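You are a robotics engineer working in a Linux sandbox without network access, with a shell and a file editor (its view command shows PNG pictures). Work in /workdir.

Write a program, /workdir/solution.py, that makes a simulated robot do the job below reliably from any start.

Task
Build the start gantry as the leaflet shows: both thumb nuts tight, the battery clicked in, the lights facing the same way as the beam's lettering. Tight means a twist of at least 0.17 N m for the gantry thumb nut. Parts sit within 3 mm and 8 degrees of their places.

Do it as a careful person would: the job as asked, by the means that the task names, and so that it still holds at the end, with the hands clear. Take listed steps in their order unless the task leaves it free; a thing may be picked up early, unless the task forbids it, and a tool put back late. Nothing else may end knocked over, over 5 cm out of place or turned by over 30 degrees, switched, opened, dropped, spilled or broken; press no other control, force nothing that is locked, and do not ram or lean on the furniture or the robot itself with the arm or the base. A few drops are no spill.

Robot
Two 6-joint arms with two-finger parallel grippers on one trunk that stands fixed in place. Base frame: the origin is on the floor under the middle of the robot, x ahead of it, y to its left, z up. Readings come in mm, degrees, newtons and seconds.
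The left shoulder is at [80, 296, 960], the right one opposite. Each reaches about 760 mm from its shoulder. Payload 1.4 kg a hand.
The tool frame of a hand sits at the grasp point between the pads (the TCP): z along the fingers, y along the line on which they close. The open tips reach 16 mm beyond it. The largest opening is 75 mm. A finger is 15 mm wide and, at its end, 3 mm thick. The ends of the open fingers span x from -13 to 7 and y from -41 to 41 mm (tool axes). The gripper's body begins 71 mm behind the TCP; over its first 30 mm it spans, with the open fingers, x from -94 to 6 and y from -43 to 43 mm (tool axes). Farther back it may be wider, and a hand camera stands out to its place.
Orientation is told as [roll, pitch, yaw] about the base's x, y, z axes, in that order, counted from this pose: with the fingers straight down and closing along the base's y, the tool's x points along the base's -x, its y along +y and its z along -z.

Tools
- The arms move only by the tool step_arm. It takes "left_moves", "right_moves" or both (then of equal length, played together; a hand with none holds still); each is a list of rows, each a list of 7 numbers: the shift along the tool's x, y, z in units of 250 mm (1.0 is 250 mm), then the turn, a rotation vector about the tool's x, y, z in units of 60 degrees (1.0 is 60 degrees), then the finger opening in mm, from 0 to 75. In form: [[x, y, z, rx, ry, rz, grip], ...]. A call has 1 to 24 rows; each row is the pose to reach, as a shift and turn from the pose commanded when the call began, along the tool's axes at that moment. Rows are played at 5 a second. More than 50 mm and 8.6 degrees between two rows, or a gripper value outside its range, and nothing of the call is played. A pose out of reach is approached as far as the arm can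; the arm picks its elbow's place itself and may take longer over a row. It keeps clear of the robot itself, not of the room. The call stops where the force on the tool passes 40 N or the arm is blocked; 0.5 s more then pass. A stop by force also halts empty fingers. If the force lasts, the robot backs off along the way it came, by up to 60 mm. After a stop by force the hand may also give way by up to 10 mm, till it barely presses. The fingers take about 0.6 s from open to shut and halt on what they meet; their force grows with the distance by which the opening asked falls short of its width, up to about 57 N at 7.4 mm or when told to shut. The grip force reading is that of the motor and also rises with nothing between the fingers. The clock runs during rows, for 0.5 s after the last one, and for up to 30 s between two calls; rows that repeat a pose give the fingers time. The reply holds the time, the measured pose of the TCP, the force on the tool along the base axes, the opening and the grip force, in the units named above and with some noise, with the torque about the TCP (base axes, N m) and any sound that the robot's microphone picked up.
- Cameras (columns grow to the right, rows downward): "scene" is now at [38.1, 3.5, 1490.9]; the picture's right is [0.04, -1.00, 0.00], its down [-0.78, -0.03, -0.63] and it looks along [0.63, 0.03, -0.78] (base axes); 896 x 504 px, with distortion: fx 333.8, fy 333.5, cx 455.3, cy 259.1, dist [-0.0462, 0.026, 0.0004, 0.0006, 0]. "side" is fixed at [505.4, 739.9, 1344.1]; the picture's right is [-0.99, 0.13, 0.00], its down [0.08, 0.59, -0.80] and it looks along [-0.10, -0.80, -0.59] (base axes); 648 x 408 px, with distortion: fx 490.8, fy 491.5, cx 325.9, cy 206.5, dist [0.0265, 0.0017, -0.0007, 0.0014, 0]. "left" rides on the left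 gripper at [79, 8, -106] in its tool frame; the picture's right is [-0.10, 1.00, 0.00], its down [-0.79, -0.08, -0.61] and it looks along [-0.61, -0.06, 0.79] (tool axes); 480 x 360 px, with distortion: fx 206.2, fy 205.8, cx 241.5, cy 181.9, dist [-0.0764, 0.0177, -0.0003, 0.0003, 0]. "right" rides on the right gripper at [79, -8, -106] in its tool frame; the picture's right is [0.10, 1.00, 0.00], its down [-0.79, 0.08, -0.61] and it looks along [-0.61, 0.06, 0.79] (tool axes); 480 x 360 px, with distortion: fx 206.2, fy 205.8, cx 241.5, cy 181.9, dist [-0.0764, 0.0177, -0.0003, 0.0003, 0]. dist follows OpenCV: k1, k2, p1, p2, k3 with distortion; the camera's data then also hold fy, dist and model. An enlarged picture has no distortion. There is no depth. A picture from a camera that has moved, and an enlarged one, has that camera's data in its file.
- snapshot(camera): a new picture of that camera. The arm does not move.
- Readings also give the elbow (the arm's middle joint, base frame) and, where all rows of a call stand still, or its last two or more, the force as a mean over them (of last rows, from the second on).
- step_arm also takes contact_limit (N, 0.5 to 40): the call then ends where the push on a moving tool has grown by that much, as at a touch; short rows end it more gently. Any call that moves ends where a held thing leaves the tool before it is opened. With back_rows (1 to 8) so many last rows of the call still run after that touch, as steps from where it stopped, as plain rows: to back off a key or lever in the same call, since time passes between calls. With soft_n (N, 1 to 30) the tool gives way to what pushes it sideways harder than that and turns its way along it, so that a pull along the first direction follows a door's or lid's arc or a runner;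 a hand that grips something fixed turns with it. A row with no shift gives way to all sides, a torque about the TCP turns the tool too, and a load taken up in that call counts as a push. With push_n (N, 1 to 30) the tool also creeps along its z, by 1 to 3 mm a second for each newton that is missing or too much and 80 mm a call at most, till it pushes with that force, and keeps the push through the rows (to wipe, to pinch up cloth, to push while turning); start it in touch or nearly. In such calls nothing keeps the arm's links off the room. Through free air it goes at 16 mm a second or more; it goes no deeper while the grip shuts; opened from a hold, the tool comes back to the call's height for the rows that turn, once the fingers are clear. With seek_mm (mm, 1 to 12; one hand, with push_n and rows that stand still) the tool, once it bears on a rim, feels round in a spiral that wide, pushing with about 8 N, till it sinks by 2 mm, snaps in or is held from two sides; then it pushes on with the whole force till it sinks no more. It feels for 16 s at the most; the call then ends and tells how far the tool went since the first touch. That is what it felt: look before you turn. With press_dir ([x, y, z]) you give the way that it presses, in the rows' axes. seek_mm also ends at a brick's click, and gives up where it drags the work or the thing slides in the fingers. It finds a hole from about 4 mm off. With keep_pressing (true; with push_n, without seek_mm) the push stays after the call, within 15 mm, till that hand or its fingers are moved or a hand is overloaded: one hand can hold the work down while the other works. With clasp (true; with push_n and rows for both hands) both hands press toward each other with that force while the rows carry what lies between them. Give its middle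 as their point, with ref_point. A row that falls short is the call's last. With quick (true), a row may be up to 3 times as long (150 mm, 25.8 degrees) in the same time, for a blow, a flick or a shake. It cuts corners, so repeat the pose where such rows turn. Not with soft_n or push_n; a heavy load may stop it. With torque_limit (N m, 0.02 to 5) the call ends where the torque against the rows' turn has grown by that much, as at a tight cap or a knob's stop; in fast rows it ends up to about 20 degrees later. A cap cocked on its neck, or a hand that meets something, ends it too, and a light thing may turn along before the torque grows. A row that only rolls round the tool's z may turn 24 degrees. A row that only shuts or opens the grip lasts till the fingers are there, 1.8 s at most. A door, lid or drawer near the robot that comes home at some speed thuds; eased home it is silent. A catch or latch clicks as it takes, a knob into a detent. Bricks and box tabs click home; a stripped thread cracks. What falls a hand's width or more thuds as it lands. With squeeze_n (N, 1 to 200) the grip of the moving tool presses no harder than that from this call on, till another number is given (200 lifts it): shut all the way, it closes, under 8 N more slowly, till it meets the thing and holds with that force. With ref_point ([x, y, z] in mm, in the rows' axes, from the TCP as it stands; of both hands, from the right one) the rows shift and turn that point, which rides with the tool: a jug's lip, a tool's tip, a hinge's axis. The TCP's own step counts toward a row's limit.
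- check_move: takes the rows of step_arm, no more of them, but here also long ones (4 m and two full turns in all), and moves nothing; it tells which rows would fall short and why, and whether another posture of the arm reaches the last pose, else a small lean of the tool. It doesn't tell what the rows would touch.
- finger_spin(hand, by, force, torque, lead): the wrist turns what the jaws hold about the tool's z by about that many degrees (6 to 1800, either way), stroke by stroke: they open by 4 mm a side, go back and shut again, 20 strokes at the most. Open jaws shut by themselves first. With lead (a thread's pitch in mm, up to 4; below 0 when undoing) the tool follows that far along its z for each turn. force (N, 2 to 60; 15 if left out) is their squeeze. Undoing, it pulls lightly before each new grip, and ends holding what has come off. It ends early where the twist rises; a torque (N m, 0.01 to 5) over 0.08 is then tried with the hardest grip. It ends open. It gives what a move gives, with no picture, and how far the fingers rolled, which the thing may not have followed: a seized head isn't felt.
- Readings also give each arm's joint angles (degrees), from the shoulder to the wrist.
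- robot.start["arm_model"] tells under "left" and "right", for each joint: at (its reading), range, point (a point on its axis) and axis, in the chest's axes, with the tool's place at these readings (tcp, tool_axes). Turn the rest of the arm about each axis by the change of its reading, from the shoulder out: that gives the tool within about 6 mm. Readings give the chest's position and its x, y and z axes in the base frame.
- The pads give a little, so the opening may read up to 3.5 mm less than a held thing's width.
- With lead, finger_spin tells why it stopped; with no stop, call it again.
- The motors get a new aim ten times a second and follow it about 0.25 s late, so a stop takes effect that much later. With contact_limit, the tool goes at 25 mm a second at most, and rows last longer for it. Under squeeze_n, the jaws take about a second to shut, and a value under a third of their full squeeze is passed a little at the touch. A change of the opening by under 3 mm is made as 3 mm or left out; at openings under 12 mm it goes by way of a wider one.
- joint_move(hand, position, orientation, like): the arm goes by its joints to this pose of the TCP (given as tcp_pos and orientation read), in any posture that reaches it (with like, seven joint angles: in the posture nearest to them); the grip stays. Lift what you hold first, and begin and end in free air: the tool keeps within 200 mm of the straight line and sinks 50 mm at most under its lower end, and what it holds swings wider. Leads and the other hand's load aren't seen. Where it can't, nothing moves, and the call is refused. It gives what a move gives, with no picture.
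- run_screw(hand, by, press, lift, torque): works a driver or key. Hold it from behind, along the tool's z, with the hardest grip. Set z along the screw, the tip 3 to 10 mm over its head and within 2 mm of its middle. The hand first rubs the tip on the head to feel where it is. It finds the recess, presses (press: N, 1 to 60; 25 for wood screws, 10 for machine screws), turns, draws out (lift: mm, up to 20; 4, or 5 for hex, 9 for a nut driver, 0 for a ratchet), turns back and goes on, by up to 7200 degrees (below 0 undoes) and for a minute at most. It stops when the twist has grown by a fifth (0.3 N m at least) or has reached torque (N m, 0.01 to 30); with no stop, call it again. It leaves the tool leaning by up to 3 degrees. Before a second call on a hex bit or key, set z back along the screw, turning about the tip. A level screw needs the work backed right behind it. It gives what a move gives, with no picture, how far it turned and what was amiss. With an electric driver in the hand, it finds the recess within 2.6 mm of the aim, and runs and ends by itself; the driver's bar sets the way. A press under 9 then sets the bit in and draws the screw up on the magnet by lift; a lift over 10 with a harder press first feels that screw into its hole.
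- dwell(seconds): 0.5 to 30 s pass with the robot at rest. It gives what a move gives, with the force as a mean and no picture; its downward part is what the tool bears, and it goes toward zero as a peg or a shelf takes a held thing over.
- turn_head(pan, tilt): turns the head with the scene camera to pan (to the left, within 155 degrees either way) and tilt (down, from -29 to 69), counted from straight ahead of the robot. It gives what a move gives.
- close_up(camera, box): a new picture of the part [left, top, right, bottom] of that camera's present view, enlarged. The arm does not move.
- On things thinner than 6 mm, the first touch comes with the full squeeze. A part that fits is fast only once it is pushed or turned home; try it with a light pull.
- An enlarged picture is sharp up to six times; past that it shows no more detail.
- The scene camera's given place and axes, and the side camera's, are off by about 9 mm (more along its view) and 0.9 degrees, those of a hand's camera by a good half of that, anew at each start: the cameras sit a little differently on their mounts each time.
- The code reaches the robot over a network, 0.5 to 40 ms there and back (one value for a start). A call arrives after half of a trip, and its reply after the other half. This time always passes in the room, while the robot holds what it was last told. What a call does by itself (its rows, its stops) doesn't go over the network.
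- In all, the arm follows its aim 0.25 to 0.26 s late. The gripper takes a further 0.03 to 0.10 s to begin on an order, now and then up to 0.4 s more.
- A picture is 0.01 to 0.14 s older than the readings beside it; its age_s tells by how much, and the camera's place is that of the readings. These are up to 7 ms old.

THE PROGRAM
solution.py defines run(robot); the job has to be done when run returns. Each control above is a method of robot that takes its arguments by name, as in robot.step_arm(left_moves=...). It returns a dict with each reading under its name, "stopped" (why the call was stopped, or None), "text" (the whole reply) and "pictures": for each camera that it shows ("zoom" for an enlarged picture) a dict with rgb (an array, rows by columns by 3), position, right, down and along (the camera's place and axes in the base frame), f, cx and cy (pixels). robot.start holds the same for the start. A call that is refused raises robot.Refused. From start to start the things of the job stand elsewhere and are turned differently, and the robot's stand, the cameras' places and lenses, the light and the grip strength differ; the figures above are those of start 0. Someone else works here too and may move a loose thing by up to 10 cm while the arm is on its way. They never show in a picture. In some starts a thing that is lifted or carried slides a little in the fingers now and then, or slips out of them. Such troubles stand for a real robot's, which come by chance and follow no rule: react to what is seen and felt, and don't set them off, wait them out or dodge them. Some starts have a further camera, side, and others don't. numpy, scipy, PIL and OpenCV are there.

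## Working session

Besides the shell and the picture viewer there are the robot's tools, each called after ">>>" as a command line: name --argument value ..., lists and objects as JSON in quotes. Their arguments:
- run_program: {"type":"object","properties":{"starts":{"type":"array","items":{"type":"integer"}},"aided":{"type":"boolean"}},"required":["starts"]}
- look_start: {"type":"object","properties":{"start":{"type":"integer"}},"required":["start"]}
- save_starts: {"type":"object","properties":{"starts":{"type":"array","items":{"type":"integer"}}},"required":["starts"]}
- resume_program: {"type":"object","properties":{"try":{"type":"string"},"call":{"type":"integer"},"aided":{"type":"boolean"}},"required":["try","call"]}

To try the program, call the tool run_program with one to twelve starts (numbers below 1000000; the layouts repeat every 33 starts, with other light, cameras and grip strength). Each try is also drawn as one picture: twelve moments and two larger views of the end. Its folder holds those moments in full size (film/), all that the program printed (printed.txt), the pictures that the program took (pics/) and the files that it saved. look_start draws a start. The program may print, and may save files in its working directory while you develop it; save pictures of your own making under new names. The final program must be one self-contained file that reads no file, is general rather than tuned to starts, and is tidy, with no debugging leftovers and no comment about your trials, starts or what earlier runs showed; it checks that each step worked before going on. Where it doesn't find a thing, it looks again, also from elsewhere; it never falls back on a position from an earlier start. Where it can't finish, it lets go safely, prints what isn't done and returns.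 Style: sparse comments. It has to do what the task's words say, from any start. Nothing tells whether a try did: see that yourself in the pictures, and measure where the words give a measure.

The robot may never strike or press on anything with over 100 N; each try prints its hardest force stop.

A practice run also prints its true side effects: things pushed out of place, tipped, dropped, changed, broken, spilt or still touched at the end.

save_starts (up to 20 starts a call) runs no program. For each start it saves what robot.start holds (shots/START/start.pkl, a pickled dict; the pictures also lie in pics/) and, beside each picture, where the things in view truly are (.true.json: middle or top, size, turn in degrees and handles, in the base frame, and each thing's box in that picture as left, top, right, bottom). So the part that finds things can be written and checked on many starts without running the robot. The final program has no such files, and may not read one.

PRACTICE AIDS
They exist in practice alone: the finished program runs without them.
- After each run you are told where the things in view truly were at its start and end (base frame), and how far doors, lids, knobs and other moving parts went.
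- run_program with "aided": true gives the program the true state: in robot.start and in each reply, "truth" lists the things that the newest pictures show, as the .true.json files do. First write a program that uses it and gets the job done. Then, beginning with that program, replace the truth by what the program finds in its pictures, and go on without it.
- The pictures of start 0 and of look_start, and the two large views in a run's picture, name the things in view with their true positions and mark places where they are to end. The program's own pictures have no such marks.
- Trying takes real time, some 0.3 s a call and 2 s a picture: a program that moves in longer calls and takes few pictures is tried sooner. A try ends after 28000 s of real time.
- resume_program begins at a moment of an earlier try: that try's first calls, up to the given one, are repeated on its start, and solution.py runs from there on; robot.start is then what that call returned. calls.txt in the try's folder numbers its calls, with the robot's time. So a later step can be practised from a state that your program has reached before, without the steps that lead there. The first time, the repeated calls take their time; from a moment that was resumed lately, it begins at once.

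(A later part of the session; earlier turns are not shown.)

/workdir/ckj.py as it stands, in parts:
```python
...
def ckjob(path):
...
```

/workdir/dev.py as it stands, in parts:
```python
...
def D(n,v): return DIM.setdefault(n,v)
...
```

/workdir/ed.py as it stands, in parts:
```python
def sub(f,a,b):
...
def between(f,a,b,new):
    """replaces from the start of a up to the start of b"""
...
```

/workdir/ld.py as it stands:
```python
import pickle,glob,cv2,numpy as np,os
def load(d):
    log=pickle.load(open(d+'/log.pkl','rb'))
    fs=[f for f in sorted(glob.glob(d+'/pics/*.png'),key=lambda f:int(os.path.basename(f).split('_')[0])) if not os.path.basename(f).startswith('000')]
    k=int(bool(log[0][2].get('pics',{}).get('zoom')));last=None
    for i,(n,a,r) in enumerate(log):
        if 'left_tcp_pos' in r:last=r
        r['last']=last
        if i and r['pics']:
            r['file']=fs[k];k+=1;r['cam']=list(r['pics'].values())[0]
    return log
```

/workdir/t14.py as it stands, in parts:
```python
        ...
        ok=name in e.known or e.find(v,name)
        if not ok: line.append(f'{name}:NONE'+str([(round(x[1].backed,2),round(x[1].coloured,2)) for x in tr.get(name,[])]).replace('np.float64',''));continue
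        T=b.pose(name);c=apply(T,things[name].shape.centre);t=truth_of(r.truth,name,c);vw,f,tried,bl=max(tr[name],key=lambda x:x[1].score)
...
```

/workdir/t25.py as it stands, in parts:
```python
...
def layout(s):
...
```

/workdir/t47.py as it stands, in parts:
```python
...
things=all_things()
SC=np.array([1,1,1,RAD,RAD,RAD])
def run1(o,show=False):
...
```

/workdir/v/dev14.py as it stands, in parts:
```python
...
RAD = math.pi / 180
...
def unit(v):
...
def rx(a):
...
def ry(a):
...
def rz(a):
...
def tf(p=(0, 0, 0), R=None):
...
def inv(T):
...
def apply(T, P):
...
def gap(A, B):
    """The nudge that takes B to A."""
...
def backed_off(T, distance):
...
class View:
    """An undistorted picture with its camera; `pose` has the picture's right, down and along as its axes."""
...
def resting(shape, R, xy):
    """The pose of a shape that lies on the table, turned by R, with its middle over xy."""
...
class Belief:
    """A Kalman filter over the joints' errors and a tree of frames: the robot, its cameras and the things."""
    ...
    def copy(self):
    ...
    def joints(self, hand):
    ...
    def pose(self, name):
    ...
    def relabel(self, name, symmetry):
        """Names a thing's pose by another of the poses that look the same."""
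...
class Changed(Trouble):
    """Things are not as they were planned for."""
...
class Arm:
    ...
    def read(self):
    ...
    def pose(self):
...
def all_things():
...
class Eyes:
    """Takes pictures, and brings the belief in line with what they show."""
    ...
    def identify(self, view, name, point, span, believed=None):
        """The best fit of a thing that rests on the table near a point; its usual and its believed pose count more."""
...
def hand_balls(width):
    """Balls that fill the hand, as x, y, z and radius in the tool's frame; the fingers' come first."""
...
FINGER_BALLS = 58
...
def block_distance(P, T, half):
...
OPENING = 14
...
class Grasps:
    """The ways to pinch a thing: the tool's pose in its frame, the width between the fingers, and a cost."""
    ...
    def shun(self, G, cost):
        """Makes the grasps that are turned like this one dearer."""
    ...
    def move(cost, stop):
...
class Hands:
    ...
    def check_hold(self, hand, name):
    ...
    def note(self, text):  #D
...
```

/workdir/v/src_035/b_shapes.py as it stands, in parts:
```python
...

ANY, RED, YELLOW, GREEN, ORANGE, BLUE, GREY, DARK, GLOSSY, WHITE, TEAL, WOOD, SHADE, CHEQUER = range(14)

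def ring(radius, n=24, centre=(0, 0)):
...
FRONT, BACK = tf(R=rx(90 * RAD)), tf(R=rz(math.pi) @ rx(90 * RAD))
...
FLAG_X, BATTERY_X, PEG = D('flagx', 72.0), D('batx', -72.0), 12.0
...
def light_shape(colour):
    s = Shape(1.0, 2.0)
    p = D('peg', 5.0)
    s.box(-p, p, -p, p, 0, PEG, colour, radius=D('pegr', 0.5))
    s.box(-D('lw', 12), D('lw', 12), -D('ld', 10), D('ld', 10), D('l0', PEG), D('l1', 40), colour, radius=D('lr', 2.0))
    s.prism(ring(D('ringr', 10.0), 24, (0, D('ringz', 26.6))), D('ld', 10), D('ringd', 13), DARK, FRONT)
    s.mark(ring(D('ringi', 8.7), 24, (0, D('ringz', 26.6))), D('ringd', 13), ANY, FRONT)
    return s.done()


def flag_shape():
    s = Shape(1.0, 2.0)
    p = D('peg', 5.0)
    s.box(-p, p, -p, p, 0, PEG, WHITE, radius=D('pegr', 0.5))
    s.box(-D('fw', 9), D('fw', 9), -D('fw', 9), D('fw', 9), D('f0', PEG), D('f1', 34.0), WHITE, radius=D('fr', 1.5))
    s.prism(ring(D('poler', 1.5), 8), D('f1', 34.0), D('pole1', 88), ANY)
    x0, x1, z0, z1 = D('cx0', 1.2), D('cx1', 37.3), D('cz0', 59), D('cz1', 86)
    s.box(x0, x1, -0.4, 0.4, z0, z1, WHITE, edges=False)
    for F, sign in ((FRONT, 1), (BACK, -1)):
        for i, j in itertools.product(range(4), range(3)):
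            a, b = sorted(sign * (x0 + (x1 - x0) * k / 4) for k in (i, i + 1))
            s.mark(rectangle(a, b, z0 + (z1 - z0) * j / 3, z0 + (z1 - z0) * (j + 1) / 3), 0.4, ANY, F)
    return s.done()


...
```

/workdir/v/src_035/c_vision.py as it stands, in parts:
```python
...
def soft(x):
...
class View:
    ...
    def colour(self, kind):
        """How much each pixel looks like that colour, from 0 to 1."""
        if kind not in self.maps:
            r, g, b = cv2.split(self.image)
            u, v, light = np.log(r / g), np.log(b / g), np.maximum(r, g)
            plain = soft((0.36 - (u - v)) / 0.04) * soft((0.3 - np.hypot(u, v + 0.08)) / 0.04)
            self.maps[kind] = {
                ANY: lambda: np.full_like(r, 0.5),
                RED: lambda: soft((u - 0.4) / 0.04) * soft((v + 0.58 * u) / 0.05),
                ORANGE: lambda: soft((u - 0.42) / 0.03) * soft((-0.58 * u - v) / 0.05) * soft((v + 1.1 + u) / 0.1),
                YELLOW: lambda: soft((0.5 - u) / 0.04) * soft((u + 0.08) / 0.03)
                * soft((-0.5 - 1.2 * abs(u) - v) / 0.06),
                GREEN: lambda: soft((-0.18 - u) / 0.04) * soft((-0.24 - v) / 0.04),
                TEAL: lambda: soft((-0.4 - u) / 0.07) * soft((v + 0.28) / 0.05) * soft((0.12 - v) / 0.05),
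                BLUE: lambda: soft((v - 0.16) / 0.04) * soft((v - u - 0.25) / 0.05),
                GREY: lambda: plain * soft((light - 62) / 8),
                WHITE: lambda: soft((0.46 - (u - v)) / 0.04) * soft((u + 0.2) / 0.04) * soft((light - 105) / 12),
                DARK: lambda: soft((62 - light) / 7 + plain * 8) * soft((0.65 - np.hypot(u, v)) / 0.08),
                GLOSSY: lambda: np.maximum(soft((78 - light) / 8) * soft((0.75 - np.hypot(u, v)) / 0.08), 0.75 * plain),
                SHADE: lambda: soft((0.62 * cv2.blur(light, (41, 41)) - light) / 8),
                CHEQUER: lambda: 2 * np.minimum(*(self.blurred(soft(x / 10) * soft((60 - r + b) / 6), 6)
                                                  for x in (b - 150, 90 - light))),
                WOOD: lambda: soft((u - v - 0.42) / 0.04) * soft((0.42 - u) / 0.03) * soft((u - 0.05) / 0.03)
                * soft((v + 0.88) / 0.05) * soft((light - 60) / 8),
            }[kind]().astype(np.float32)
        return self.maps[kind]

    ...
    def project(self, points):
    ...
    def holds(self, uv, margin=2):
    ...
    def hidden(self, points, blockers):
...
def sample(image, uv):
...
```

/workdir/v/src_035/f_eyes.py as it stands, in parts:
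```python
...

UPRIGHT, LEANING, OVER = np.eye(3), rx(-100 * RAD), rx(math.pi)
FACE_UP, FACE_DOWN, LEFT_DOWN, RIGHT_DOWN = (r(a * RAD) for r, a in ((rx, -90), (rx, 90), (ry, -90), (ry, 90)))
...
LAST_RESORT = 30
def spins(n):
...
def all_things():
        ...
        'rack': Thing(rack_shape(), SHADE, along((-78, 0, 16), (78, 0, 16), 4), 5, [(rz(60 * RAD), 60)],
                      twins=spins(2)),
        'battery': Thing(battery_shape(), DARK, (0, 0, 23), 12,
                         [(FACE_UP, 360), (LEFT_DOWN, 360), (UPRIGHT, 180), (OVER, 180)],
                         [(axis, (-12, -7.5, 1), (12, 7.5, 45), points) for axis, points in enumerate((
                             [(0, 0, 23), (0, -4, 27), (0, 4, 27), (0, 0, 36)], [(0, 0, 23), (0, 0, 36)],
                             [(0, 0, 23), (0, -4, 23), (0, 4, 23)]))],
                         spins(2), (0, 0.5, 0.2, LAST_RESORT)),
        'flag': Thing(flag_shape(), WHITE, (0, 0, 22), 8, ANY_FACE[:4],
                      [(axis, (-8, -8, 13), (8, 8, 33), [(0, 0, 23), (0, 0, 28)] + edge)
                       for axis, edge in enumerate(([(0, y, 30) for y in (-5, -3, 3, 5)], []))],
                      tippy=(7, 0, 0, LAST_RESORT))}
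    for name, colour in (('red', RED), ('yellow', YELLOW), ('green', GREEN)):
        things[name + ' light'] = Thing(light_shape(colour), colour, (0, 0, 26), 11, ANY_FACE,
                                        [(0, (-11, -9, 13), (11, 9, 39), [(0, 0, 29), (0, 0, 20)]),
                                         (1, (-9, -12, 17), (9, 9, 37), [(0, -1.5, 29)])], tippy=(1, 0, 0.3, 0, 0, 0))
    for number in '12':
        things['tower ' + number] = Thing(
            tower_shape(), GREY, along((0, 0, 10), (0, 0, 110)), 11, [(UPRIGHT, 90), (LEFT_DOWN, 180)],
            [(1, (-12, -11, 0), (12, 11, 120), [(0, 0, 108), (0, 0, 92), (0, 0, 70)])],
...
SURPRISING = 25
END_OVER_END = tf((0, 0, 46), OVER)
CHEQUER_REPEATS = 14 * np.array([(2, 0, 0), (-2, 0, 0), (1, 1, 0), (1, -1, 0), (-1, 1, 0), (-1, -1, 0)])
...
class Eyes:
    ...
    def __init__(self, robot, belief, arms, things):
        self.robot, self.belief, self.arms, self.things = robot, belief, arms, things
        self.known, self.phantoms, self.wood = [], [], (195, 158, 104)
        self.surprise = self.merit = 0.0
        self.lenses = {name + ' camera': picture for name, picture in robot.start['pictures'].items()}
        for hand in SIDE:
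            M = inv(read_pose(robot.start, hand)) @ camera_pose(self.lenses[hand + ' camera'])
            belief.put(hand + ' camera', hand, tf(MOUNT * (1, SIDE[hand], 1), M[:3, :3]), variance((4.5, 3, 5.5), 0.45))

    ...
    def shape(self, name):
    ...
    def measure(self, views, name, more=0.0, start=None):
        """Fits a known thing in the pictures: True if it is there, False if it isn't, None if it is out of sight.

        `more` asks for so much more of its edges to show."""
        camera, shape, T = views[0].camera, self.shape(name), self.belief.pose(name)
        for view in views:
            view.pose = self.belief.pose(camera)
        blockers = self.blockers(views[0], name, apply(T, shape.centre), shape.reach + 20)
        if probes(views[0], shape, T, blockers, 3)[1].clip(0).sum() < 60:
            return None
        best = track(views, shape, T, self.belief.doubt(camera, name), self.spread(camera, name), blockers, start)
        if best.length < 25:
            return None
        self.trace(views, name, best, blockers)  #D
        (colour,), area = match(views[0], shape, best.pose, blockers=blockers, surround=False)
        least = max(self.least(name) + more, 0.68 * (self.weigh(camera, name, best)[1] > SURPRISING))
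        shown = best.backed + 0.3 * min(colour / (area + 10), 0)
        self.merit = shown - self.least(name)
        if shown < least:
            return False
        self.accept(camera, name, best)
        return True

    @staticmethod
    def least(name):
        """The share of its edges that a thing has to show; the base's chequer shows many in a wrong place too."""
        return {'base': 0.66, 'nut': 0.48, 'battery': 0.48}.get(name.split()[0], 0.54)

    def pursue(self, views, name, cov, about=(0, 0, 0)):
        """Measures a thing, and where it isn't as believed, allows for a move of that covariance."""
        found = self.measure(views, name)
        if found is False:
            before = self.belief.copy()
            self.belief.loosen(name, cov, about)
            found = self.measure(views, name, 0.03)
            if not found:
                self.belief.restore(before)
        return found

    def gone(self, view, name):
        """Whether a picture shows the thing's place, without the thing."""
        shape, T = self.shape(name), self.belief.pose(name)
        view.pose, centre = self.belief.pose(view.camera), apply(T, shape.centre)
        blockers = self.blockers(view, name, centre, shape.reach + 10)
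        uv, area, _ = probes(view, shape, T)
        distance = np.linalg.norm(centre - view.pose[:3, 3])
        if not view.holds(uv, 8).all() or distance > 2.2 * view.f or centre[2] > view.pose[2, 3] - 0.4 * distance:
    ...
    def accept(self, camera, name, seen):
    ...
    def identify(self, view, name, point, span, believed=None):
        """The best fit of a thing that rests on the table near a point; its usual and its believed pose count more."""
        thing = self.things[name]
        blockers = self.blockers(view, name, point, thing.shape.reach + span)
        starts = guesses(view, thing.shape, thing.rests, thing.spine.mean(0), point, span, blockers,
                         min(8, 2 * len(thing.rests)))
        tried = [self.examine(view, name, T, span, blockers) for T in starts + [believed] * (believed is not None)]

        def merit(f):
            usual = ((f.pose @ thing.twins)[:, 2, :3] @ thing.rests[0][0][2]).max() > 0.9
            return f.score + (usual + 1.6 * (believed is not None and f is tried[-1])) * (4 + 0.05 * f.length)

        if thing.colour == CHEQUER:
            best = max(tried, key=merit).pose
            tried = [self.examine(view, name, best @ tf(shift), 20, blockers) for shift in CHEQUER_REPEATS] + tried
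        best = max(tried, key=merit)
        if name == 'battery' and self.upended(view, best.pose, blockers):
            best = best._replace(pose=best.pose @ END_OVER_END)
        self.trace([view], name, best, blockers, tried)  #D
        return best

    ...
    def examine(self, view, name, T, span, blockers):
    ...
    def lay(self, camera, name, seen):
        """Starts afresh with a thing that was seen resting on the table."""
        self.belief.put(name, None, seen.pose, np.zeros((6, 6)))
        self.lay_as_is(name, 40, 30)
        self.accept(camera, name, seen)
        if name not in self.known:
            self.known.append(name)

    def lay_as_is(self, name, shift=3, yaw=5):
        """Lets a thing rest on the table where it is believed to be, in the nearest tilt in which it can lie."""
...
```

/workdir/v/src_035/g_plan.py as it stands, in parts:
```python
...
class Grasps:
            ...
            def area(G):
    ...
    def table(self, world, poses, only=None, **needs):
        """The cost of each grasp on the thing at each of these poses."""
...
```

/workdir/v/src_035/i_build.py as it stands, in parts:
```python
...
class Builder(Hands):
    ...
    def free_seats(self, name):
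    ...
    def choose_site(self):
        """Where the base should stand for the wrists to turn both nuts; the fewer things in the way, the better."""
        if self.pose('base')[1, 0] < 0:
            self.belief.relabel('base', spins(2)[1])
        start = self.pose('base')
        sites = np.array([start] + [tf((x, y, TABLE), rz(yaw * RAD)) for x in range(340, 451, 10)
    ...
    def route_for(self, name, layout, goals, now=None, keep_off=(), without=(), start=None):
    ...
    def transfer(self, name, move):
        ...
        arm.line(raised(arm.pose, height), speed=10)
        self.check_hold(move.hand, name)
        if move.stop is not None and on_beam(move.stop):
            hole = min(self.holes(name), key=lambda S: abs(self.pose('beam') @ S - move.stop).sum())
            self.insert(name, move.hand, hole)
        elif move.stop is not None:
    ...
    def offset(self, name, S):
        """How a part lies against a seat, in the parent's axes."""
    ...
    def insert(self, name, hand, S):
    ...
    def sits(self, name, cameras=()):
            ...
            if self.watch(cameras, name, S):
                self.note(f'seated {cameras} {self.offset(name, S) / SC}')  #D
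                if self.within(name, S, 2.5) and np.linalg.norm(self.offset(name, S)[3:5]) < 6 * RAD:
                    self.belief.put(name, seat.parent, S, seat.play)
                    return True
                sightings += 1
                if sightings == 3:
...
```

```bash
cd /workdir && cp -r src v/src_036 2>/dev/null; cat > t51.py <<'E'
from t47 import *
L=pickle.load(open('v/set_036_start117_lf.pkl','rb'))
o=[o for o in L if o['fn']=='identify' and o['name']=='green light'][0]
b=Belief();b.__dict__.update(copy.deepcopy(o['belief']))
print(b.pose('green light').round(2))
e=Eyes.__new__(Eyes);e.belief=b;e.things=things;e.known=list(o['known']);e.phantoms=[];e.surprise=0
e.arms={h:types.SimpleNamespace(width=w,q=b.joints(h)) for h,w in o['width'].items()}
cam,f,p,wood=o['views'][0]
v=View(dict(p,rgb=cv2.imread(f)[...,::-1].copy()),b.pose(cam),wood);v.camera=cam
def tr(views,name,best,bl,tried):
    for t in tried: print(f'{t.score:.1f} b{t.backed:.2f} c{t.coloured:.2f} L{t.length:.0f}',t.pose[2,:3].round(1),(gap(t.pose,b.pose(name))/SC).round(1))
e.trace=tr
e.identify(v,'green light',*o['a'])
E
python3 t51.py; grep -n "green" runs/036_start117/log.txt | head -8 | cut -c1-120; grep -n "^FRONT\|FRONT, BACK\|FRONT =" src/*.py
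```

```text
[[   0.37    0.      0.93  394.19]
 [   0.93    0.     -0.37 -318.72]
 [  -0.      1.     -0.    753.03]
 [   0.      0.      0.      1.  ]]
20.0 b0.41 c0.56 L135 [-1. -0.  0.] [ -0.1  -1.1  -2.2 -86.2  31.1   2.4]
10.2 b0.34 c0.55 L152 [1. 0. 0.] [  0.1  -0.5  -1.8  81.8 -35.9  -2.9]
76.3 b0.74 c0.71 L120 [-0.  1.  0.] [-0.  -0.9 -1.  -0.1 -0.3  0.3]
0.3 b0.35 c0.29 L94 [0. 0. 1.] [ 20.6 -11.1 -13.  -33.1 -83.4   0.3]
82.8 b0.68 c0.84 L246 [ 0. -1. -0.] [  0.8  -1.   -3.6 166.6 -66.2  -2.6]
19.0 b0.52 c0.42 L109 [-0.  0.  1.] [ 21.9 -11.9 -13.   37.5 -89.1  71.2]
-0.6 b0.33 c0.47 L142 [ 0.  0. -1.] [ 22.7 -11.9  26.4  89.9  37.7 -68.7]
24.6 b0.51 c0.36 L128 [-0.  1. -0.] [  48.3  -19.9   -0.7    0.9   -0.2 -179.5]
75.1 b0.75 c0.70 L120 [-0.  1. -0.] [ 0.3 -0.9 -2.  -0.3  0.3  0.3]
13:      f013 19 t9 scene green light b0.72 c0.69 L156 [0. 0. 0. 0. 0. 0.] id
609: 1316 [1090] == green light: right cost 2.2 tilt 15 stop None
610:      f433 1095 t1327 right green light b0.75 c0.70 L120 [ 0.3 -0.9 -2.  -0.3  0.3  0.3] id
611:      f434 1095 t1327 right green light b0.75 c0.71 L118 [ 0.  -0.8 -1.3 -0.3 -0.7  0.2]
612:      f435 1098 t1330 right green light b0.79 c0.67 L125 [ 0.6 -1.6 -3.3 -0.6  1.8 -0.1]
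613:      f436 1100 t1332 right green light b0.78 c0.67 L138 [-0.1  0.3 -1.5 -0.3 -0.1  0.2]
615:      f437 1104 t1336 right green light b0.78 c0.68 L114 [ 0.8 -0.4 -2.  -0.1 -1.4  0.3]
616:      f438 1108 t1343 right green light b0.78 c0.63 L101 [ 4.9  0.6 -1.4 -0.7  1.   1.5]
src/b_shapes.py:140:FRONT, BACK = tf(R=rx(90 * RAD)), tf(R=rz(math.pi) @ rx(90 * RAD))
src/b_shapes.py:205:    for F in (FRONT, BACK):
```

```bash
cd /workdir && cat > /tmp/p1.py <<'E'
from ed import *
sub('b_shapes.py',"D('ringd', 13), ANY, FRONT)","D('ringd', 13), colour, FRONT)")
sub('b_shapes.py',"WHITE, TEAL, WOOD, SHADE, CHEQUER = range(14)","WHITE, PALE, TEAL, WOOD, SHADE, CHEQUER = range(15)")
sub('b_shapes.py',"0, PEG, WHITE, radius","0, PEG, PALE, radius")
sub('b_shapes.py',"D('f1', 34.0), WHITE, radius","D('f1', 34.0), PALE, radius")
sub('b_shapes.py',"z0, z1, WHITE, edges=False)\n    for F, sign","z0, z1, PALE, edges=False)\n    for F, sign")
sub('c_vision.py',"""                DARK: lambda""","""                PALE: lambda: np.maximum(self.colour(WHITE), soft((0.58 - (u - v)) / 0.02) * soft((u + 0.2) / 0.04)
                                         * soft((light - 62) / 8) * soft((150 - light) / 10)),
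                DARK: lambda""")
E
cp /tmp/p1.py p1.py && python3 p1.py && rm p1.py; cat ed.py dev.py | head -40
cat > t52.py <<'E'
"""lens evidence + flag results with the current src"""
from t47 import *
import glob
from multiprocessing import Pool
def ev(view,T,bl):
    facing=unit(apply(inv(T),view.pose[:3,3])-(0,0,26.6))[1]
    P=apply(T,[(x,12*np.sign(facing),z) for r in (9.3,5) for x,z in ring(r,24,(0,26.6))])
    uv=view.project(P)[0]
    ok=(view.holds(uv)&~view.hidden(P,bl)).reshape(2,-1).all(0)
    if ok.sum()<4: return facing,ok.sum(),np.nan,0
    a,b=sample(view.image,uv[None])[0].max(1).reshape(2,-1)[:,ok]
    return facing,ok.sum(),np.median(a/b),view.f/np.linalg.norm(T[:3,3]-view.pose[:3,3])
def one(f):
    rows=[]
    for o in pickle.load(open(f,'rb')):
        if o['fn']!='measure': continue
        x=run1(o)
        if not x: continue
        fit_,off,r,v,bl=x
        rows.append((f[6:-7],o['k0'],o['name'],v.camera[:5],fit_.backed,fit_.coloured,fit_.length,r,off)+(ev(v,fit_.pose,bl) if o['name']!='flag' else ()))
    return rows
rows=sum(Pool(2).map(one,sorted(glob.glob('v/set_*_lf.pkl'))),[])
pickle.dump(rows,open(sys.argv[1],'wb'))
E
time OMP_NUM_THREADS=1 python3 t52.py v/lf_new.pkl
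```

```text
def sub(f,a,b):
    f='/workdir/src/'+f if '/' not in f else f
    s=open(f).read(); assert s.count(a)==1,(f,s.count(a),a); open(f,'w').write(s.replace(a,b))
def between(f,a,b,new):
    """replaces from the start of a up to the start of b"""
    f='/workdir/src/'+f if '/' not in f else f
    s=open(f).read(); assert s.count(a)==1,(f,s.count(a),a); i=s.index(a); j=s.index(b,i+1) if b else len(s); open(f,'w').write(s[:i]+new+s[j:])
import pickle,glob,os,sys,json,time
DIM={}
def D(n,v): return DIM.setdefault(n,v)
for f in sorted(glob.glob('/workdir/src/*.py')): exec(compile(open(f).read(),f,'exec'))
from ld import load
from mont import mont
np.set_printoptions(precision=2,suppress=True,linewidth=200)
def campose(c):
    U,_,V=np.linalg.svd(np.array([c['right'],c['down'],c['along']]).T);return tf(c['position'],U@V)
def mkview(r,pose=None):
    c=dict(r['cam']);c['rgb']=cv2.imread(r['file'])[...,::-1].copy()
    if 'dist' in c:
        K=np.array([[c['f'],0,c['cx']],[0,c['fy'],c['cy']],[0,0,1]]);K2=K.copy();K2[1,1]=c['f'];c['rgb']=cv2.undistort(c['rgb'],K,np.array(c['dist'],float),None,K2)
    return View(c,campose(c) if pose is None else pose,(195,158,104))
def draw(view,items,up=1,blockers=(),crop=None):
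    im=np.clip(view.image[...,::-1],0,255).astype(np.uint8).copy()
    if up!=1: im=cv2.resize(im,None,fx=up,fy=up,interpolation=cv2.INTER_CUBIC)
    al=[]
    for shape,T in items:
        e=seen_edges(view,shape,T,blockers,.5)
        if e is None: continue
        b=edge_terms(view,e,T,.2)[3]
        for (u,v),k in zip((e['uv']+.5)*up-.5,b): cv2.circle(im,(int(u*16),int(v*16)),14,(0,255,0) if k>.5 else (255,0,255),-1,cv2.LINE_AA,4)
        al.append(e['uv']*up)
    if crop and al:
        al=np.vstack(al);c=(al.min(0)+al.max(0))/2;x=int(np.clip(c[0]-crop[0]/2,0,max(0,im.shape[1]-crop[0])));y=int(np.clip(c[1]-crop[1]/2,0,max(0,im.shape[0]-crop[1])));im=im[y:y+crop[1],x:x+crop[0]]
    return im
def shapes():
    return {'gantry base':base_shape(),'gantry beam':beam_shape(),'truss tower':tower_shape(),'gantry thumb nut':nut_shape(),'block battery':battery_shape(),'red start light':light_shape(RED),'yellow start light':light_shape(YELLOW),'green start light':light_shape(GREEN),'chequered flag':flag_shape()}
def nearest_truth(r,th,name):
    v=campose(r['cam']);c=r['cam'];best=None
    for t in th:
        if t['name']==name:
real	0m58.275s
user	1m33.530s
sys	0m1.097s
```

```bash
cd /workdir && cat > t53.py <<'E'
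import pickle,numpy as np
rows=pickle.load(open('v/lf_new.pkl','rb'))
F=[r for r in rows if r[2]=='flag']
old=pickle.load(open('v/flagcol.pkl','rb'))
print('flag False old',sum(not r[-1] for r in old),'new',sum(not r[7] for r in F),len(F), 'backed',np.mean([r[3] for r in old]),np.mean([r[4] for r in F]))
for r in F:
    if not r[7]: print(r[0],r[1],r[3],f'b{r[4]:.2f} c{r[5]:.2f} L{r[6]:.0f}',r[8].round(1))
L=[r for r in rows if r[2]!='flag']
print('light False',sum(not r[7] for r in L),len(L))
for r in L:
    if not r[7]: print(r[0],r[1],r[2],r[3],f'b{r[4]:.2f} c{r[5]:.2f} L{r[6]:.0f}',r[8].round(1))
for lo,hi in ((.15,.3),(.3,.45),(.45,.7),(.7,1.1)):
  for s,n in ((-1,'front'),(1,'back')):
    x=np.array([r[11] for r in L if r[7] and lo<r[9]*s<=hi and r[10]>=6 and not(r[0]=='036_start117' and r[2][0]=='g')])
    if len(x): print(lo,hi,n,len(x),np.percentile(x,[0,2,10,50,90,98,100]).round(2))
print([(r[3],round(r[9],2),int(r[10]),round(float(r[11]),2)) for r in L if r[0]=='036_start117' and r[2][0]=='g'])
E
python3 t53.py | sed 's/np.float64//g' | cut -c1-600
```

```text
flag False old 34 new 8 360 backed 0.7431747620739038 0.7628744888196484
030_start37 171 right b0.53 c0.52 L66 [-0.2  1.3  0.3 -0.7  0.   0.1]
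031_start49 121 left  b0.53 c0.18 L60 [ 0.2  0.3  0.4  0.  -0.  -0.2]
031_start49 122 left  b0.55 c0.24 L60 [ 0.2 -0.6  0.8 -3.4 -0.3  0.2]
031_start82 153 left  b0.47 c0.29 L65 [ 0.2 -0.1  0.4 -0.2 -0.  -0.3]
031_start82 154 left  b0.46 c0.31 L65 [ 0.2 -0.3  0.5 -1.  -0.1 -0.3]
036_start111 122 right b0.38 c-0.28 L396 [ 1.   0.4 -0.1 -0.   0.1 -0.2]
036_start111 124 right b0.58 c-0.35 L318 [-29.3   4.3   2.2   5.1  -1.5  -2.7]
036_start114 231 left  b0.52 c0.31 L61 [ 0.2 -0.3  0.1  0.3  0.  -0.1]
light False 21 1074
031_start49 87 yellow light right b0.52 c0.50 L59 [ 0.1 -0.1  0.1 -0.1 -0.   0. ]
031_start49 88 yellow light right b0.56 c0.46 L61 [ 0.5 -3.   0.9 -2.  -0.2  0.1]
031_start67 47 green light right b0.01 c-0.99 L252 [ 0. -0. -0. -0.  0.  0.]
031_start67 49 green light right b0.01 c-0.99 L243 [ 4.1  0.6  0.1 -0.  -0.   2.4]
031_start68 64 yellow light scene b0.48 c-0.09 L74 [-0.1  0.2 -0.3 -0.3  0.   0.1]
031_start68 67 yellow light scene b0.49 c-0.12 L76 [-0.2  0.1 -0.6 -0.4 -0.1  0. ]
031_start68 70 yellow light scene b0.49 c-0.03 L70 [-0.3  0.5 -0.7 -0.5  0.   0.1]
031_start68 73 yellow light scene b0.50 c-0.03 L68 [-0.1  0.  -0.1 -0.3  0.   0.1]
031_start82 80 yellow light right b0.08 c-0.88 L137 [ 0.   0.5  0.5  0.1 -0.   0. ]
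031_start82 82 yellow light right b0.32 c0.20 L142 [-15.4  33.3   1.5   0.2  -0.1 -38.1]
036_start117 40 green light left  b0.52 c0.25 L130 [-1.  -0.4  0.2  0.5 -1.8 -0.6]
036_start117 41 green light left  b0.52 c0.23 L130 [-1.  -0.2  0.3  0.4 -1.9 -0.5]
036_start117 45 green light left  b0.53 c0.26 L130 [-1.6 -0.4 -0.1  0.3 -1.3 -0.3]
036_start117 46 green light left  b0.53 c0.26 L130 [-1.6 -0.3  0.   0.3 -1.4 -0.3]
036_start117 50 green light left  b0.52 c0.28 L130 [-1.8 -0.4 -0.   0.3 -1.1 -0.4]
036_start117 51 green light left  b0.52 c0.28 L130 [-1.8 -0.2  0.1  0.2 -1.2 -0.4]
036_start117 55 green light left  b0.50 c0.14 L96 [-0.1 -2.8  0.5  1.5 -0.9 -2.5]
036_start117 56 green light left  b0.46 c0.08 L99 [-0.4 -0.3  1.3  0.3 -1.8 -0.7]
036_start117 60 green light left  b0.50 c0.06 L95 [ 1.1 -4.6  1.8  1.1 -1.3 -2.3]
036_start117 61 green light left  b0.46 c-0.04 L95 [ 0.3 -0.6  3.2  0.3 -2.  -0.7]
036_start117 65 green light left  b0.52 c0.63 L117 [ 1.4  0.3  1.1 -0.4 -0.7  8.2]
0.15 0.3 front 18 [0.17 0.17 0.24 0.32 0.65 0.8  0.85]
0.15 0.3 back 8 [0.96 0.96 0.97 0.98 1.04 1.12 1.14]
0.3 0.45 front 36 [0.09 0.1  0.1  0.14 0.23 0.29 0.32]
0.3 0.45 back 29 [0.58 0.63 0.86 0.99 1.02 1.03 1.04]
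0.45 0.7 front 65 [0.12 0.13 0.14 0.17 0.2  0.22 0.24]
0.45 0.7 back 62 [0.96 0.97 0.99 1.   1.15 1.19 1.19]
0.7 1.1 front 116 [0.11 0.12 0.13 0.16 0.2  0.29 0.31]
0.7 1.1 back 94 [0.96 0.97 0.99 1.   1.08 1.59 2.99]
[('right', (0.99), 24, 0.25), ('right', (0.96), 24, 0.21), ('right', (0.94), 24, 0.2), ('right', (0.95), 24, 0.21), ('right', (0.95), 24, 0.17), ('right', (0.95), 24, 0.21), ('left ', (0.18), 0, nan), ('left ', (0.18), 0, nan), ('right', (0.95), 24, 0.18), ('left ', (0.17), 0, nan), ('left ', (0.17), 0, nan), ('right', (0.96), 24, 0.2), ('left ', (0.17), 0, nan), ('left ', (0.17), 0, nan), ('right', (0.95), 24, 0.19), ('left ', (0.2), 0, nan), ('left ', (0.17), 0, nan), ('right', (0.95), 24, 0.19), ('left ', (0.19), 0, nan), ('left ', (0.16), 0, nan), ('right', (0.99), 24, 0.27), ('left ', (0.
```

```bash
cd /workdir && cat > p1.py <<'E'
from ed import *
sub('f_eyes.py',"""        self.accept(camera, name, best)
        return True

    @staticmethod""","""        self.accept(camera, name, best)
        self.lens_votes[name] += self.lens_side(views[0], name, best.pose, blockers)
        return True

    @staticmethod
    def lens_side(view, name, T, blockers):
        \"\"\"1 if a light has its lens where this pose has it, -1 if it has not, and 0 if the picture does not tell.\"\"\"
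        facing = unit(apply(inv(T), view.pose[:3, 3]) - (0, 0, 26.6))[1]
        P = apply(T, [(x, 12 * np.sign(facing), z) for radius in (9.3, 5) for x, z in ring(radius, 24, (0, 26.6))])
        uv = view.project(P)[0]
        seen = (view.holds(uv) & ~view.hidden(P, blockers)).reshape(2, -1).all(0)
        if not name.endswith('light') or abs(facing) < 0.3 or seen.sum() < 6:
            return 0
        bezel, middle = sample(view.image, uv[None])[0].max(1).reshape(2, -1)[:, seen]
        ratio = np.median(bezel / middle)
        return np.sign(facing) * (int(ratio > 0.75) - int(ratio < 0.45))

    def backwards(self, name):
        \"\"\"Whether most pictures have shown a light's lens on its other side; the belief then follows them.\"\"\"
        if self.lens_votes[name] >= 0:
            return False
        self.lens_votes[name] *= -1
        self.belief.relabel(name, HALF_TURN)
        return True

    @staticmethod""")
sub('f_eyes.py',"""        self.surprise = self.merit = 0.0
""","""        self.surprise, self.merit, self.lens_votes = 0.0, 0.0, collections.Counter()
""")
sub('f_eyes.py',"END_OVER_END = tf((0, 0, 46), OVER)","END_OVER_END, HALF_TURN = tf((0, 0, 46), OVER), tf(R=rz(math.pi))")
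sub('i_build.py',"self.belief.relabel('base', spins(2)[1])","self.belief.relabel('base', HALF_TURN)")
sub('f_eyes.py',"""            return f.score + (usual + 1.6 * (believed is not None and f is tried[-1])) * (4 + 0.05 * f.length)
""","""            favour = usual + 1.6 * (believed is not None and f is tried[-1])
            return f.score + favour * (4 + 0.05 * f.length) - 30 * (self.lens_side(view, name, f.pose, blockers) < 0)
""")
sub('f_eyes.py',"""for shift in CHEQUER_REPEATS] + tried
""","""for shift in CHEQUER_REPEATS] + tried
        if name.endswith('light'):
            over = max(tried, key=lambda f: f.score).pose @ HALF_TURN
            tried.insert(0, self.examine(view, name, resting(thing.shape, over[:3, :3], apply(over, thing.shape.centre)),
                                         10, blockers))
""")
sub('f_eyes.py',"""        self.lay_as_is(name, 40, 30)
""","""        self.lay_as_is(name, 40, 30)
        self.lens_votes[name] = 0
""")
sub('f_eyes.py',"ANY_FACE[:4],","ANY_FACE[:4] + [(ON_CLOTH, 360)],")
sub('f_eyes.py',"tippy=(7, 0, 0, LAST_RESORT))}","tippy=(7, 0, 0, LAST_RESORT, 2 * LAST_RESORT))}")
sub('f_eyes.py',"UPRIGHT, LEANING, OVER = np.eye(3), rx(-100 * RAD), rx(math.pi)","UPRIGHT, LEANING, ON_CLOTH, OVER = np.eye(3), rx(-100 * RAD), ry(61.3 * RAD), rx(math.pi)")
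sub('i_build.py',"""        self.check_hold(move.hand, name)
        if move.stop""","""        self.check_hold(move.hand, name)
        if self.eyes.backwards(name):
            raise Changed(f'the {name} faces the other way')
        if move.stop""")
sub('i_build.py',"""                self.note(f'seated {cameras} {self.offset(name, S) / SC}')  #D
""","""                self.note(f'seated {cameras} {self.offset(name, S) / SC}')  #D
                if self.eyes.backwards(name):
                    self.placed[name] = S @ HALF_TURN
                    raise Changed(f'the {name} faces the other way')
""")
E
python3 p1.py; sed -i 's/e.phantoms=\[\];e.surprise=0/e.phantoms=[];e.surprise=0;e.lens_votes=collections.Counter()/' t47.py t51.py; python3 t51.py; grep -n "def resumed" -B32 -A25 exp/dev*.py exp/e11.py 2>/dev/null | grep -n "eyes" ; cat build.py | head -40
cat > t54.py <<'E'
exec(open('ckj.py').read())
j=ckjob('runs/036_start111/ck1117_stepflag.pkl')
g=j.grasps['flag'];sh=j.things['flag'].shape
def clr(G,width):
    out=[]
    for T,half in sh.blocks:
        m=99
        for opening,back in ((0,0),(OPENING,0),(OPENING,15),(OPENING,30),(OPENING+10,0),(OPENING+10,15)):
            b=hand_balls(round(width+opening));m=min(m,(block_distance(apply(backed_off(G,back),b[:,:3]),T,half)-b[:,3]).min())
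        out.append(m)
    return np.array(out)
goals=j.pose('beam')@j.free_seats('flag')
for k in range(4):
    m=j.route_for('flag',j.layout('flag'),goals)
    G=g.poses[m.grasp];print(m.hand,round(m.cost,1),m.stop is None,G[:3,3].round(1),G[:3,2].round(2),G[:3,1].round(1),clr(G,18).round(1));g.shun(G,1.5)
C=np.array([clr(G,18) for G in g.poses]);print(len(C),np.histogram(C[:,3],[-9,0,2,3,4,5,6,8,12,99])[0],np.histogram(C[:,2],[-9,0,2,3,4,5,6,8,12,99])[0])
E
python3 t54.py
```

```text
[[   0.37    0.      0.93  394.19]
 [   0.93    0.     -0.37 -318.72]
 [  -0.      1.     -0.    753.03]
 [   0.      0.      0.      1.  ]]
72.4 b0.71 c0.68 L120 [-0.  1. -0.] [-0.3 -0.8  0.2  0.7  1.7  0.4]
98.3 b0.67 c0.86 L246 [ 0. -1. -0.] [  0.8  -1.   -3.6 166.7 -66.2  -2.6]
20.0 b0.41 c0.56 L135 [-1. -0.  0.] [ -0.1  -1.1  -2.2 -86.2  31.1   2.4]
10.2 b0.34 c0.55 L152 [1. 0. 0.] [  0.1  -0.5  -1.8  81.8 -35.9  -2.9]
76.3 b0.74 c0.71 L120 [-0.  1.  0.] [-0.  -0.9 -1.  -0.1 -0.3  0.3]
0.3 b0.35 c0.29 L94 [0. 0. 1.] [ 20.6 -11.1 -13.  -33.1 -83.4   0.3]
28.8 b0.51 c0.45 L248 [-0. -1.  0.] [  49.9  -20.3   -2.8  -65.2 -165.7    0.8]
1.3 b0.40 c0.35 L150 [-0. -0.  1.] [  22.9  -11.9  -12.8 -118.2   47.2 -126.6]
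19.0 b0.52 c0.42 L109 [-0.  0.  1.] [ 21.9 -11.9 -13.   37.5 -89.1  71.2]
75.1 b0.75 c0.70 L120 [-0.  1. -0.] [ 0.3 -0.9 -2.  -0.3  0.3  0.3]
28:exp/devtools.py-43-    s = dict(belief=j.belief.__dict__, eyes={k: getattr(j.eyes, k) for k in ('known', 'phantoms', 'wood')},
29:exp/devtools.py-44-             lenses={c: {k: (v.shape if k == 'rgb' else v) for k, v in p.items()} for c, p in j.eyes.lenses.items()},
37:exp/devtools.py-52-    j = Builder(r); j.belief.__dict__.update(s['belief']); j.eyes.__dict__.update(s['eyes']); j.__dict__.update(s['job']); j.done = set(j.done); j.placed = s['job'].get('fitted', j.placed)
import sys,re,glob,json,os
"""build.py [extra files]: dev build. build.py final: the tidy program."""
src=''.join(open(f).read() for f in sorted(glob.glob('/workdir/src/*.py')))
src=re.sub(r"D\('\w+', *(-?[\w.]+)\)",r'\1',src)
if sys.argv[1:]==['final']:
    src=''.join(l for l in src.splitlines(True) if not l.rstrip().endswith('#D'))
else:
    src+=open('/workdir/exp/devtools.py').read()+''.join(open(f).read() for f in sys.argv[1:])
open('/workdir/solution.py','w').write(src);compile(src,'solution.py','exec');print(src.count('\n'),'lines')
right 3.2 True [ 0.  13.7 36.8] [ 0.   -0.79 -0.62] [1. 0. 0.] [11.6  0.   7.5  2.2]
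right 4.7 True [ 0.  13.7 36.8] [ 0.   -0.79 -0.62] [1. 0. 0.] [11.6  0.   7.5  2.2]
right 6.2 True [ 0.  13.7 36.8] [ 0.   -0.79 -0.62] [1. 0. 0.] [11.6  0.   7.5  2.2]
right 6.6 False [ 0.   9.7 35.2] [ 0.   -0.71 -0.71] [-1.  0.  0.] [ 9.7  0.   7.6 16.9]
1599 [   0    0   12   30    8   16   65  241 1227] [   0    0    0    0    0    0 1459  140    0]
```

```bash
cd /workdir && cat > t55.py <<'E'
from dev import *
for n,t in all_things().items():
    if not t.pinches or n[-1]=='2' or n[0] in 'yg': continue
    g=Grasps(t)
    def clr(G,width):
        m=99
        for opening,back in ((OPENING,0),(OPENING,15),(OPENING,30)):
            b=hand_balls(round(width+opening));r=b[:,3]+4*(np.arange(len(b))>=FINGER_BALLS)
            m=min(m,min((block_distance(apply(backed_off(G,back),b[:,:3]),T,half)-r).min() for T,half in t.shape.blocks))
        return m
    print(n,len(g.poses),np.histogram([clr(G,w) for G,w in zip(g.poses,g.widths)],[0,3,4,5,6,99])[0])
E
python3 t55.py; sed -n 20,75p exp/devtools.py | cut -c1-220; cat t25.py | cut -c1-200
```

```text
beam 158 [  8   0   6   2 142]
battery 1536 [   0    0    0    0 1536]
flag 1599 [  22   32   13   26 1506]
red light 768 [  0   0   0   0 768]
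tower 1 305 [  4   3   1   3 294]
nut 1 32 [ 0  0  0  0 32]
            if odd or r.get('stopped'): open('log.txt', 'a').write(f'{s.t:5.0f} [{len(s.log)}] SAYS {(r.get("stopped") or "")[:90]} {odd}\n'[:300].rstrip() + '\n')
            return r
        return f
np.set_printoptions(precision=2, suppress=True, linewidth=200)
SC = np.array([1, 1, 1, RAD, RAD, RAD])
def _trace(self, views, name, best, blockers, tried=()):
    view = views[0]; im = np.clip(view.image[..., ::-1], 0, 255).astype(np.uint8).copy()
    shape = table_shape() if name == 'table' else self.shape(name)
    e = seen_edges(view, shape, best.pose, blockers, .5)
    if e is not None:
        for (u, v), k in zip(e['uv'], edge_terms(view, e, best.pose, .2)[3]): cv2.circle(im, (int(u*16), int(v*16)), 10, (0,255,0) if k > .5 else (255,0,255), -1, cv2.LINE_AA, 4)
    n = len(self.robot.log); off = gap(best.pose, self.belief.pose(name)) / SC if name in self.known + list(SIDE) else np.zeros(6)
    text = f'{n} t{self.robot.t:.0f} {view.camera[:5]} {name} b{best.backed:.2f} c{best.coloured:.2f} L{best.length:.0f}'
    cv2.putText(im, text, (2, 13), 0, .45, (0,0,255), 1); cv2.putText(im, str(off.round(1)), (2, 28), 0, .45, (0,0,255), 1)
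    self.k = getattr(self, 'k', 0) + 1
    cv2.imwrite(f'f{self.k:03d}_{name.replace(" ", "")}.jpg', im, [cv2.IMWRITE_JPEG_QUALITY, 85])
    open('log.txt', 'a').write(f'      f{self.k:03d} {text} {off.round(1)}{" id" if tried else ""}\n')
def _note(self, text):
    open('log.txt', 'a').write(f'{self.robot.t:5.0f} [{len(self.robot.log)}] {text}\n')
if 'Eyes' in globals(): Eyes.trace = _trace
if 'Hands' in globals(): Hands.note = _note
def checkpoint(j, tag):
    n = len(j.robot.log) - 1 + getattr(j.robot, 'before', 0)
    s = dict(belief=j.belief.__dict__, eyes={k: getattr(j.eyes, k) for k in ('known', 'phantoms', 'wood')},
             lenses={c: {k: (v.shape if k == 'rgb' else v) for k, v in p.items()} for c, p in j.eyes.lenses.items()},
             arms={h: {k: ({a: b for a, b in v.items() if a != 'pictures'} if k == 'reply' else v) for k, v in a.__dict__.items() if k not in ('robot', 'belief')} for h, a in j.arms.items()},
             job={k: v for k, v in j.__dict__.items() if k in ('placed', 'site', 'done', 'fast', 'attempts', 'pad_give', 'shoved')}, n=n)
    pickle.dump(s, open(f'ck{n:04d}_{tag.replace(" ", "")}.pkl', 'wb'))
def resumed(robot, path):
    s = pickle.load(open(path, 'rb')); r = Log(robot); r.before = s['n']
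    pics = {c.split()[0]: dict(p, rgb=np.zeros(p['rgb'], np.uint8)) for c, p in s['lenses'].items()}
    r.start = dict(s['arms']['left']['reply'], **{k: v for k, v in s['arms']['right']['reply'].items() if k.startswith('right')}, pictures=pics)
    j = Builder(r); j.belief.__dict__.update(s['belief']); j.eyes.__dict__.update(s['eyes']); j.__dict__.update(s['job']); j.done = set(j.done); j.placed = s['job'].get('fitted', j.placed)
    for h, a in j.arms.items(): a.__dict__.update(s['arms'][h])
    return r, j
if 'Builder' in globals():
    _persist = Builder.persist
    def _kept(self, step, *args):
        checkpoint(self, step.__name__ + ''.join(args)); return _persist(self, step, *args)
    Builder.persist = _kept
"""offline kinematic run of the whole job: t25.py START[:mod].. ; mod = seed for random tumbling/moving of parts"""
from dev import *
import traceback,io,contextlib
OUT=[]
Hands.note=lambda s,t:OUT.append(t) if t.startswith(('==','TROUBLE','leaving','site','FAKE')) else None
Eyes.trace=lambda *a:None
def fake_play(orders,**o):
    for arm,(c,_) in orders.items():
        arm.belief.read[arm.hand]=np.array(c[-1]);arm.width=max(arm.grip,getattr(arm,'hw',0));arm.aim=fk(arm.hand,np.array(c[-1]));arm.robot.t+=.2*len(c)+.5
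import dev;dev.play=fake_play
class V:
    def __init__(s,c): s.camera=c
Eyes.picture=lambda s,c,*a:V(c);Eyes.measure=lambda *a,**k:True
Hands.review=lambda *a:None;Hands.recognise=lambda *a:True
Arm.settle=lambda s,T,*a,**k:(s.line(T),True)[1]
Arm.sink=lambda *a:0;Arm.wiggle=lambda *a:0
Arm.regain=lambda s:None
def _press(s,*a): s.clicked=True
Arm.press=_press
def shut(s,hand,name,width,squeeze=0):
    a=s.arms[hand];a.hw=width;a.fingers(0);a.reply={hand+'_contact_force':0}
Hands.shut=shut
_f=Arm.fingers
def fingers(s,w,**k):
    if w>0: s.hw=0
    _f(s,w)
Arm.fingers=fingers
def enter(s,hand,name,S,c,l): s.arms[hand].line(s.tool(name,S,6*(name=='battery')));return True
Builder.enter=enter;Builder.run_home=lambda *a:True
def screw(s,name):
    hand=max(SIDE,key=lambda h:len(s.stroke(h,name)[0]));tools,path=s.stroke(hand,name);s.note(f'== screw {hand} {7.8*len(path):.0f}')
    if len(path)<6: raise Trouble('no stroke')
    s.park(OTHER[hand]);s.approach(hand,name,inv(s.pose(name))@tools[2],NUT_WIDTH+OPENING);s.withdraw(hand)
    s.placed[name]=tf(np.r_[s.placed[name][:2,3],NUT_SEAT]);s.sits(name,[hand+' camera'])
Builder.screw=screw
_sh,_shs=Hands.shove,Hands.shoves
def shove(s,name,*k):
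    opts=list(_shs(s,name));srch=s.search
    def search(w):
        t=[t for t in OUT if t.startswith('== shove')][-1];e=[o[3] for o in opts if f'by {o[1]}' in t][0]
        s.belief.put(name,None,e,np.eye(6)*1e-6);s.eyes.known.append(name);srch(w)
    s.search=search
    try: return _sh(s,name,*k)
    finally: del s.search
Hands.shove=shove
_sb=Builder.set_base_down
def sb(s,holds): _sb(s,holds)
Arm.strain=lambda *a,**k:np.zeros(6)
_cmd=Arm.commands
Arm.commands=lambda s,p,f=0:_cmd(s,p)
START=pickle.load(open('shots/0/start.pkl','rb'))
class R: start=START;Refused=KeyError;t=0
def layout(s):
    f=f'v/layout{s}.pkl'
    if not os.path.exists(f):
        c=pickle.load(open(sorted(glob.glob(f'runs/*_start{s}/ck*make_room*'))[-1],'rb'));b=Belief();b.__dict__.update(c['belief'])
        pickle.dump(({n:b.pose(n) for n in c['eyes']['known']},b.pose('table')),open(f,'wb'))
    return pickle.load(open(f,'rb'))
BASE=Builder(R())
def fresh(s,mod=None):
    j=copy.copy(BASE);j.robot=R();j.belief=Belief();j.arms={h:Arm(j.robot,j.belief,h) for h in SIDE};j.eyes=Eyes(j.robot,j.belief,j.arms,j.things)
    j.seats,j.placed,j.done,j.site=all_seats(),{},set(),None;j.attempts=collections.Counter();j.fast=set();j.misses=collections.Counter();j.shoved=collections.Counter();j.grasps={n:copy.copy(g) for n,
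    for h in SIDE: j.belief.errors[h]*=0;j.belief.read[h]=PARKED[h].copy()
    j.belief.put(SCENE,'robot',tf((40,0,1490)),np.eye(6)*1e-6)
    th,table=layout(s);j.belief.put('table',None,table,np.eye(6)*1e-6)
    for n,T in th.items(): j.belief.put(n,None,T,np.eye(6)*1e-6);j.eyes.known.append(n)
    if mod is not None:
        rng=np.random.default_rng(mod*100+s)
        for n in j.seats:
            if n not in th or rng.random()<.35:
                t=j.things[n]
                for _ in range(200):
                    Rr=t.rests[rng.integers(len(t.rests))][0] if n.endswith(('light','flag')) else t.rests[0][0]
                    p=(j.pose(n)[:2,3] if n in th else np.array([450,0]))+rng.uniform(-70,70,2)
                    T=resting(t.shape,rz(rng.uniform(0,7) if n!='beam' else heading(j.pose(n))+rng.normal()*.2)@Rr,p)
                    if j.elbow_room(n,T[None],j.layout(n))[0]>12: break
                j.belief.put(n,None,T,np.eye(6)*1e-6);n in j.eyes.known or j.eyes.known.append(n)
    return j
def short(t):
    import re
    t=re.sub(r'(\d)\.\d+',r'\1',t.replace('== ','').replace(' light','').replace('stop None','').replace('cost ','').replace('left','L').replace('right','R').replace('tilt ','t').replace('blocking ','
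if __name__=='__main__':
  verbose='-v' in sys.argv
  for a in [a for a in sys.argv[1:] if a!='-v']:
    s,*m=map(int,a.split(':'));j=fresh(s,*m);OUT.clear();t0=time.time();res='ok'
    _p=Builder.persist
    try:
        j.persist(j.make_room)
        for n in j.seats: j.persist(j.step,n)
        for h in SIDE: j.park(h)
    except Trouble as e: res='FAIL '+str(e)
    except Exception: res='CRASH '+traceback.format_exc()[-700:]
    tr=list(dict.fromkeys(t for t in OUT if t.startswith(('TROUBLE','leaving','== shove'))))
    print(a,res,f'picks {sum(t.startswith("==") and "screw" not in t and "click" not in t for t in OUT)} cpu {time.time()-t0:.0f}',[short(t) for t in (dict.fromkeys(OUT) if verbose else tr)],flush=Tru
```

```bash
cd /workdir && cat > p1.py <<'E'
from ed import *
between('g_plan.py',"""                found += [(G, width, 90 / min""","    def table(",'''                for G in poses:
                    if area(G) >= 45 + 15 * bool(points) and self.spare(thing.shape, G, width) >= -0.5:
                        spare = min(self.spare(thing.shape, backed_off(G, back), width + OPENING) for back in (0, 15, 30))
                        found += [(G, width, 90 / min(area(G), 320) + max(5.5 - spare, 0))] * bool(spare >= 2)
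        self.poses, self.widths, self.costs = (np.array(a) for a in zip(*found))

    @staticmethod
    def spare(shape, G, opening):
        """How far the hand keeps from a thing."""
        balls = hand_balls(round(opening))
        P, radii = apply(G, balls[:, :3]), balls[:, 3] + 4 * (np.arange(len(balls)) >= FINGER_BALLS)
        return min((block_distance(P, T, half) - radii).min() for T, half in shape.blocks)

''')
E
python3 p1.py; python3 t54.py | head -4; for s in 110 120; do cat runs/035_start$s/printed.txt | cut -c1-260 | head -30; wc -l runs/035_start$s/calls.txt; done
```

```text
right 6.5 True [ 0.  13.7 36.8] [ 0.   -0.79 -0.62] [1. 0. 0.] [11.6  0.   7.5  2.2]
right 6.6 False [ 0.   9.7 35.2] [ 0.   -0.71 -0.71] [-1.  0.  0.] [ 9.7  0.   7.6 16.9]
right 8.0 True [ 0.  13.7 36.8] [ 0.   -0.79 -0.62] [1. 0. 0.] [11.6  0.   7.5  2.2]
right 8.1 False [ 0.   9.7 35.2] [ 0.   -0.71 -0.71] [-1.  0.  0.] [ 9.7  0.   7.6 16.9]
Trying again: the beam is no longer there.
Trying again: the beam does not lie as expected.
Trying again: the place for the base is not clear.
Trying again: the place for the base is not clear.
Trying again: the place for the base is not clear.
Trying again: the place for the base is not clear.
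Trying again: the place for the base is not clear.
Trying again: the place for the base is not clear.
Trying again: the place for the base is not clear.
Trying again: the place for the base is not clear.
Trying again: the place for the base is not clear.
Trying again: the place for the base is not clear.
Trying again: the place for the base is not clear.
Trying again: the place for the base is not clear.
Trying again: the place for the base is not clear.
Could not go on: the place for the base is not clear.
Not done: tower 1, tower 2, beam, nut 1, nut 2, battery, red light, green light, yellow light, flag.
145 runs/035_start110/calls.txt
Trying again: the beam is no longer there.
Trying again: the beam does not lie as expected.
Trying again: the place for the base is not clear.
Trying again: the place for the base is not clear.
Trying again: the place for the base is not clear.
Trying again: the place for the base is not clear.
Trying again: the place for the base is not clear.
Trying again: the place for the base is not clear.
Trying again: the place for the base is not clear.
Trying again: the place for the base is not clear.
Trying again: the place for the base is not clear.
Trying again: the place for the base is not clear.
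Trying again: the place for the base is not clear.
Trying again: the place for the base is not clear.
Trying again: the place for the base is not clear.
Could not go on: the place for the base is not clear.
Not done: tower 1, tower 2, beam, nut 1, nut 2, battery, red light, green light, yellow light, flag.
140 runs/035_start120/calls.txt
```

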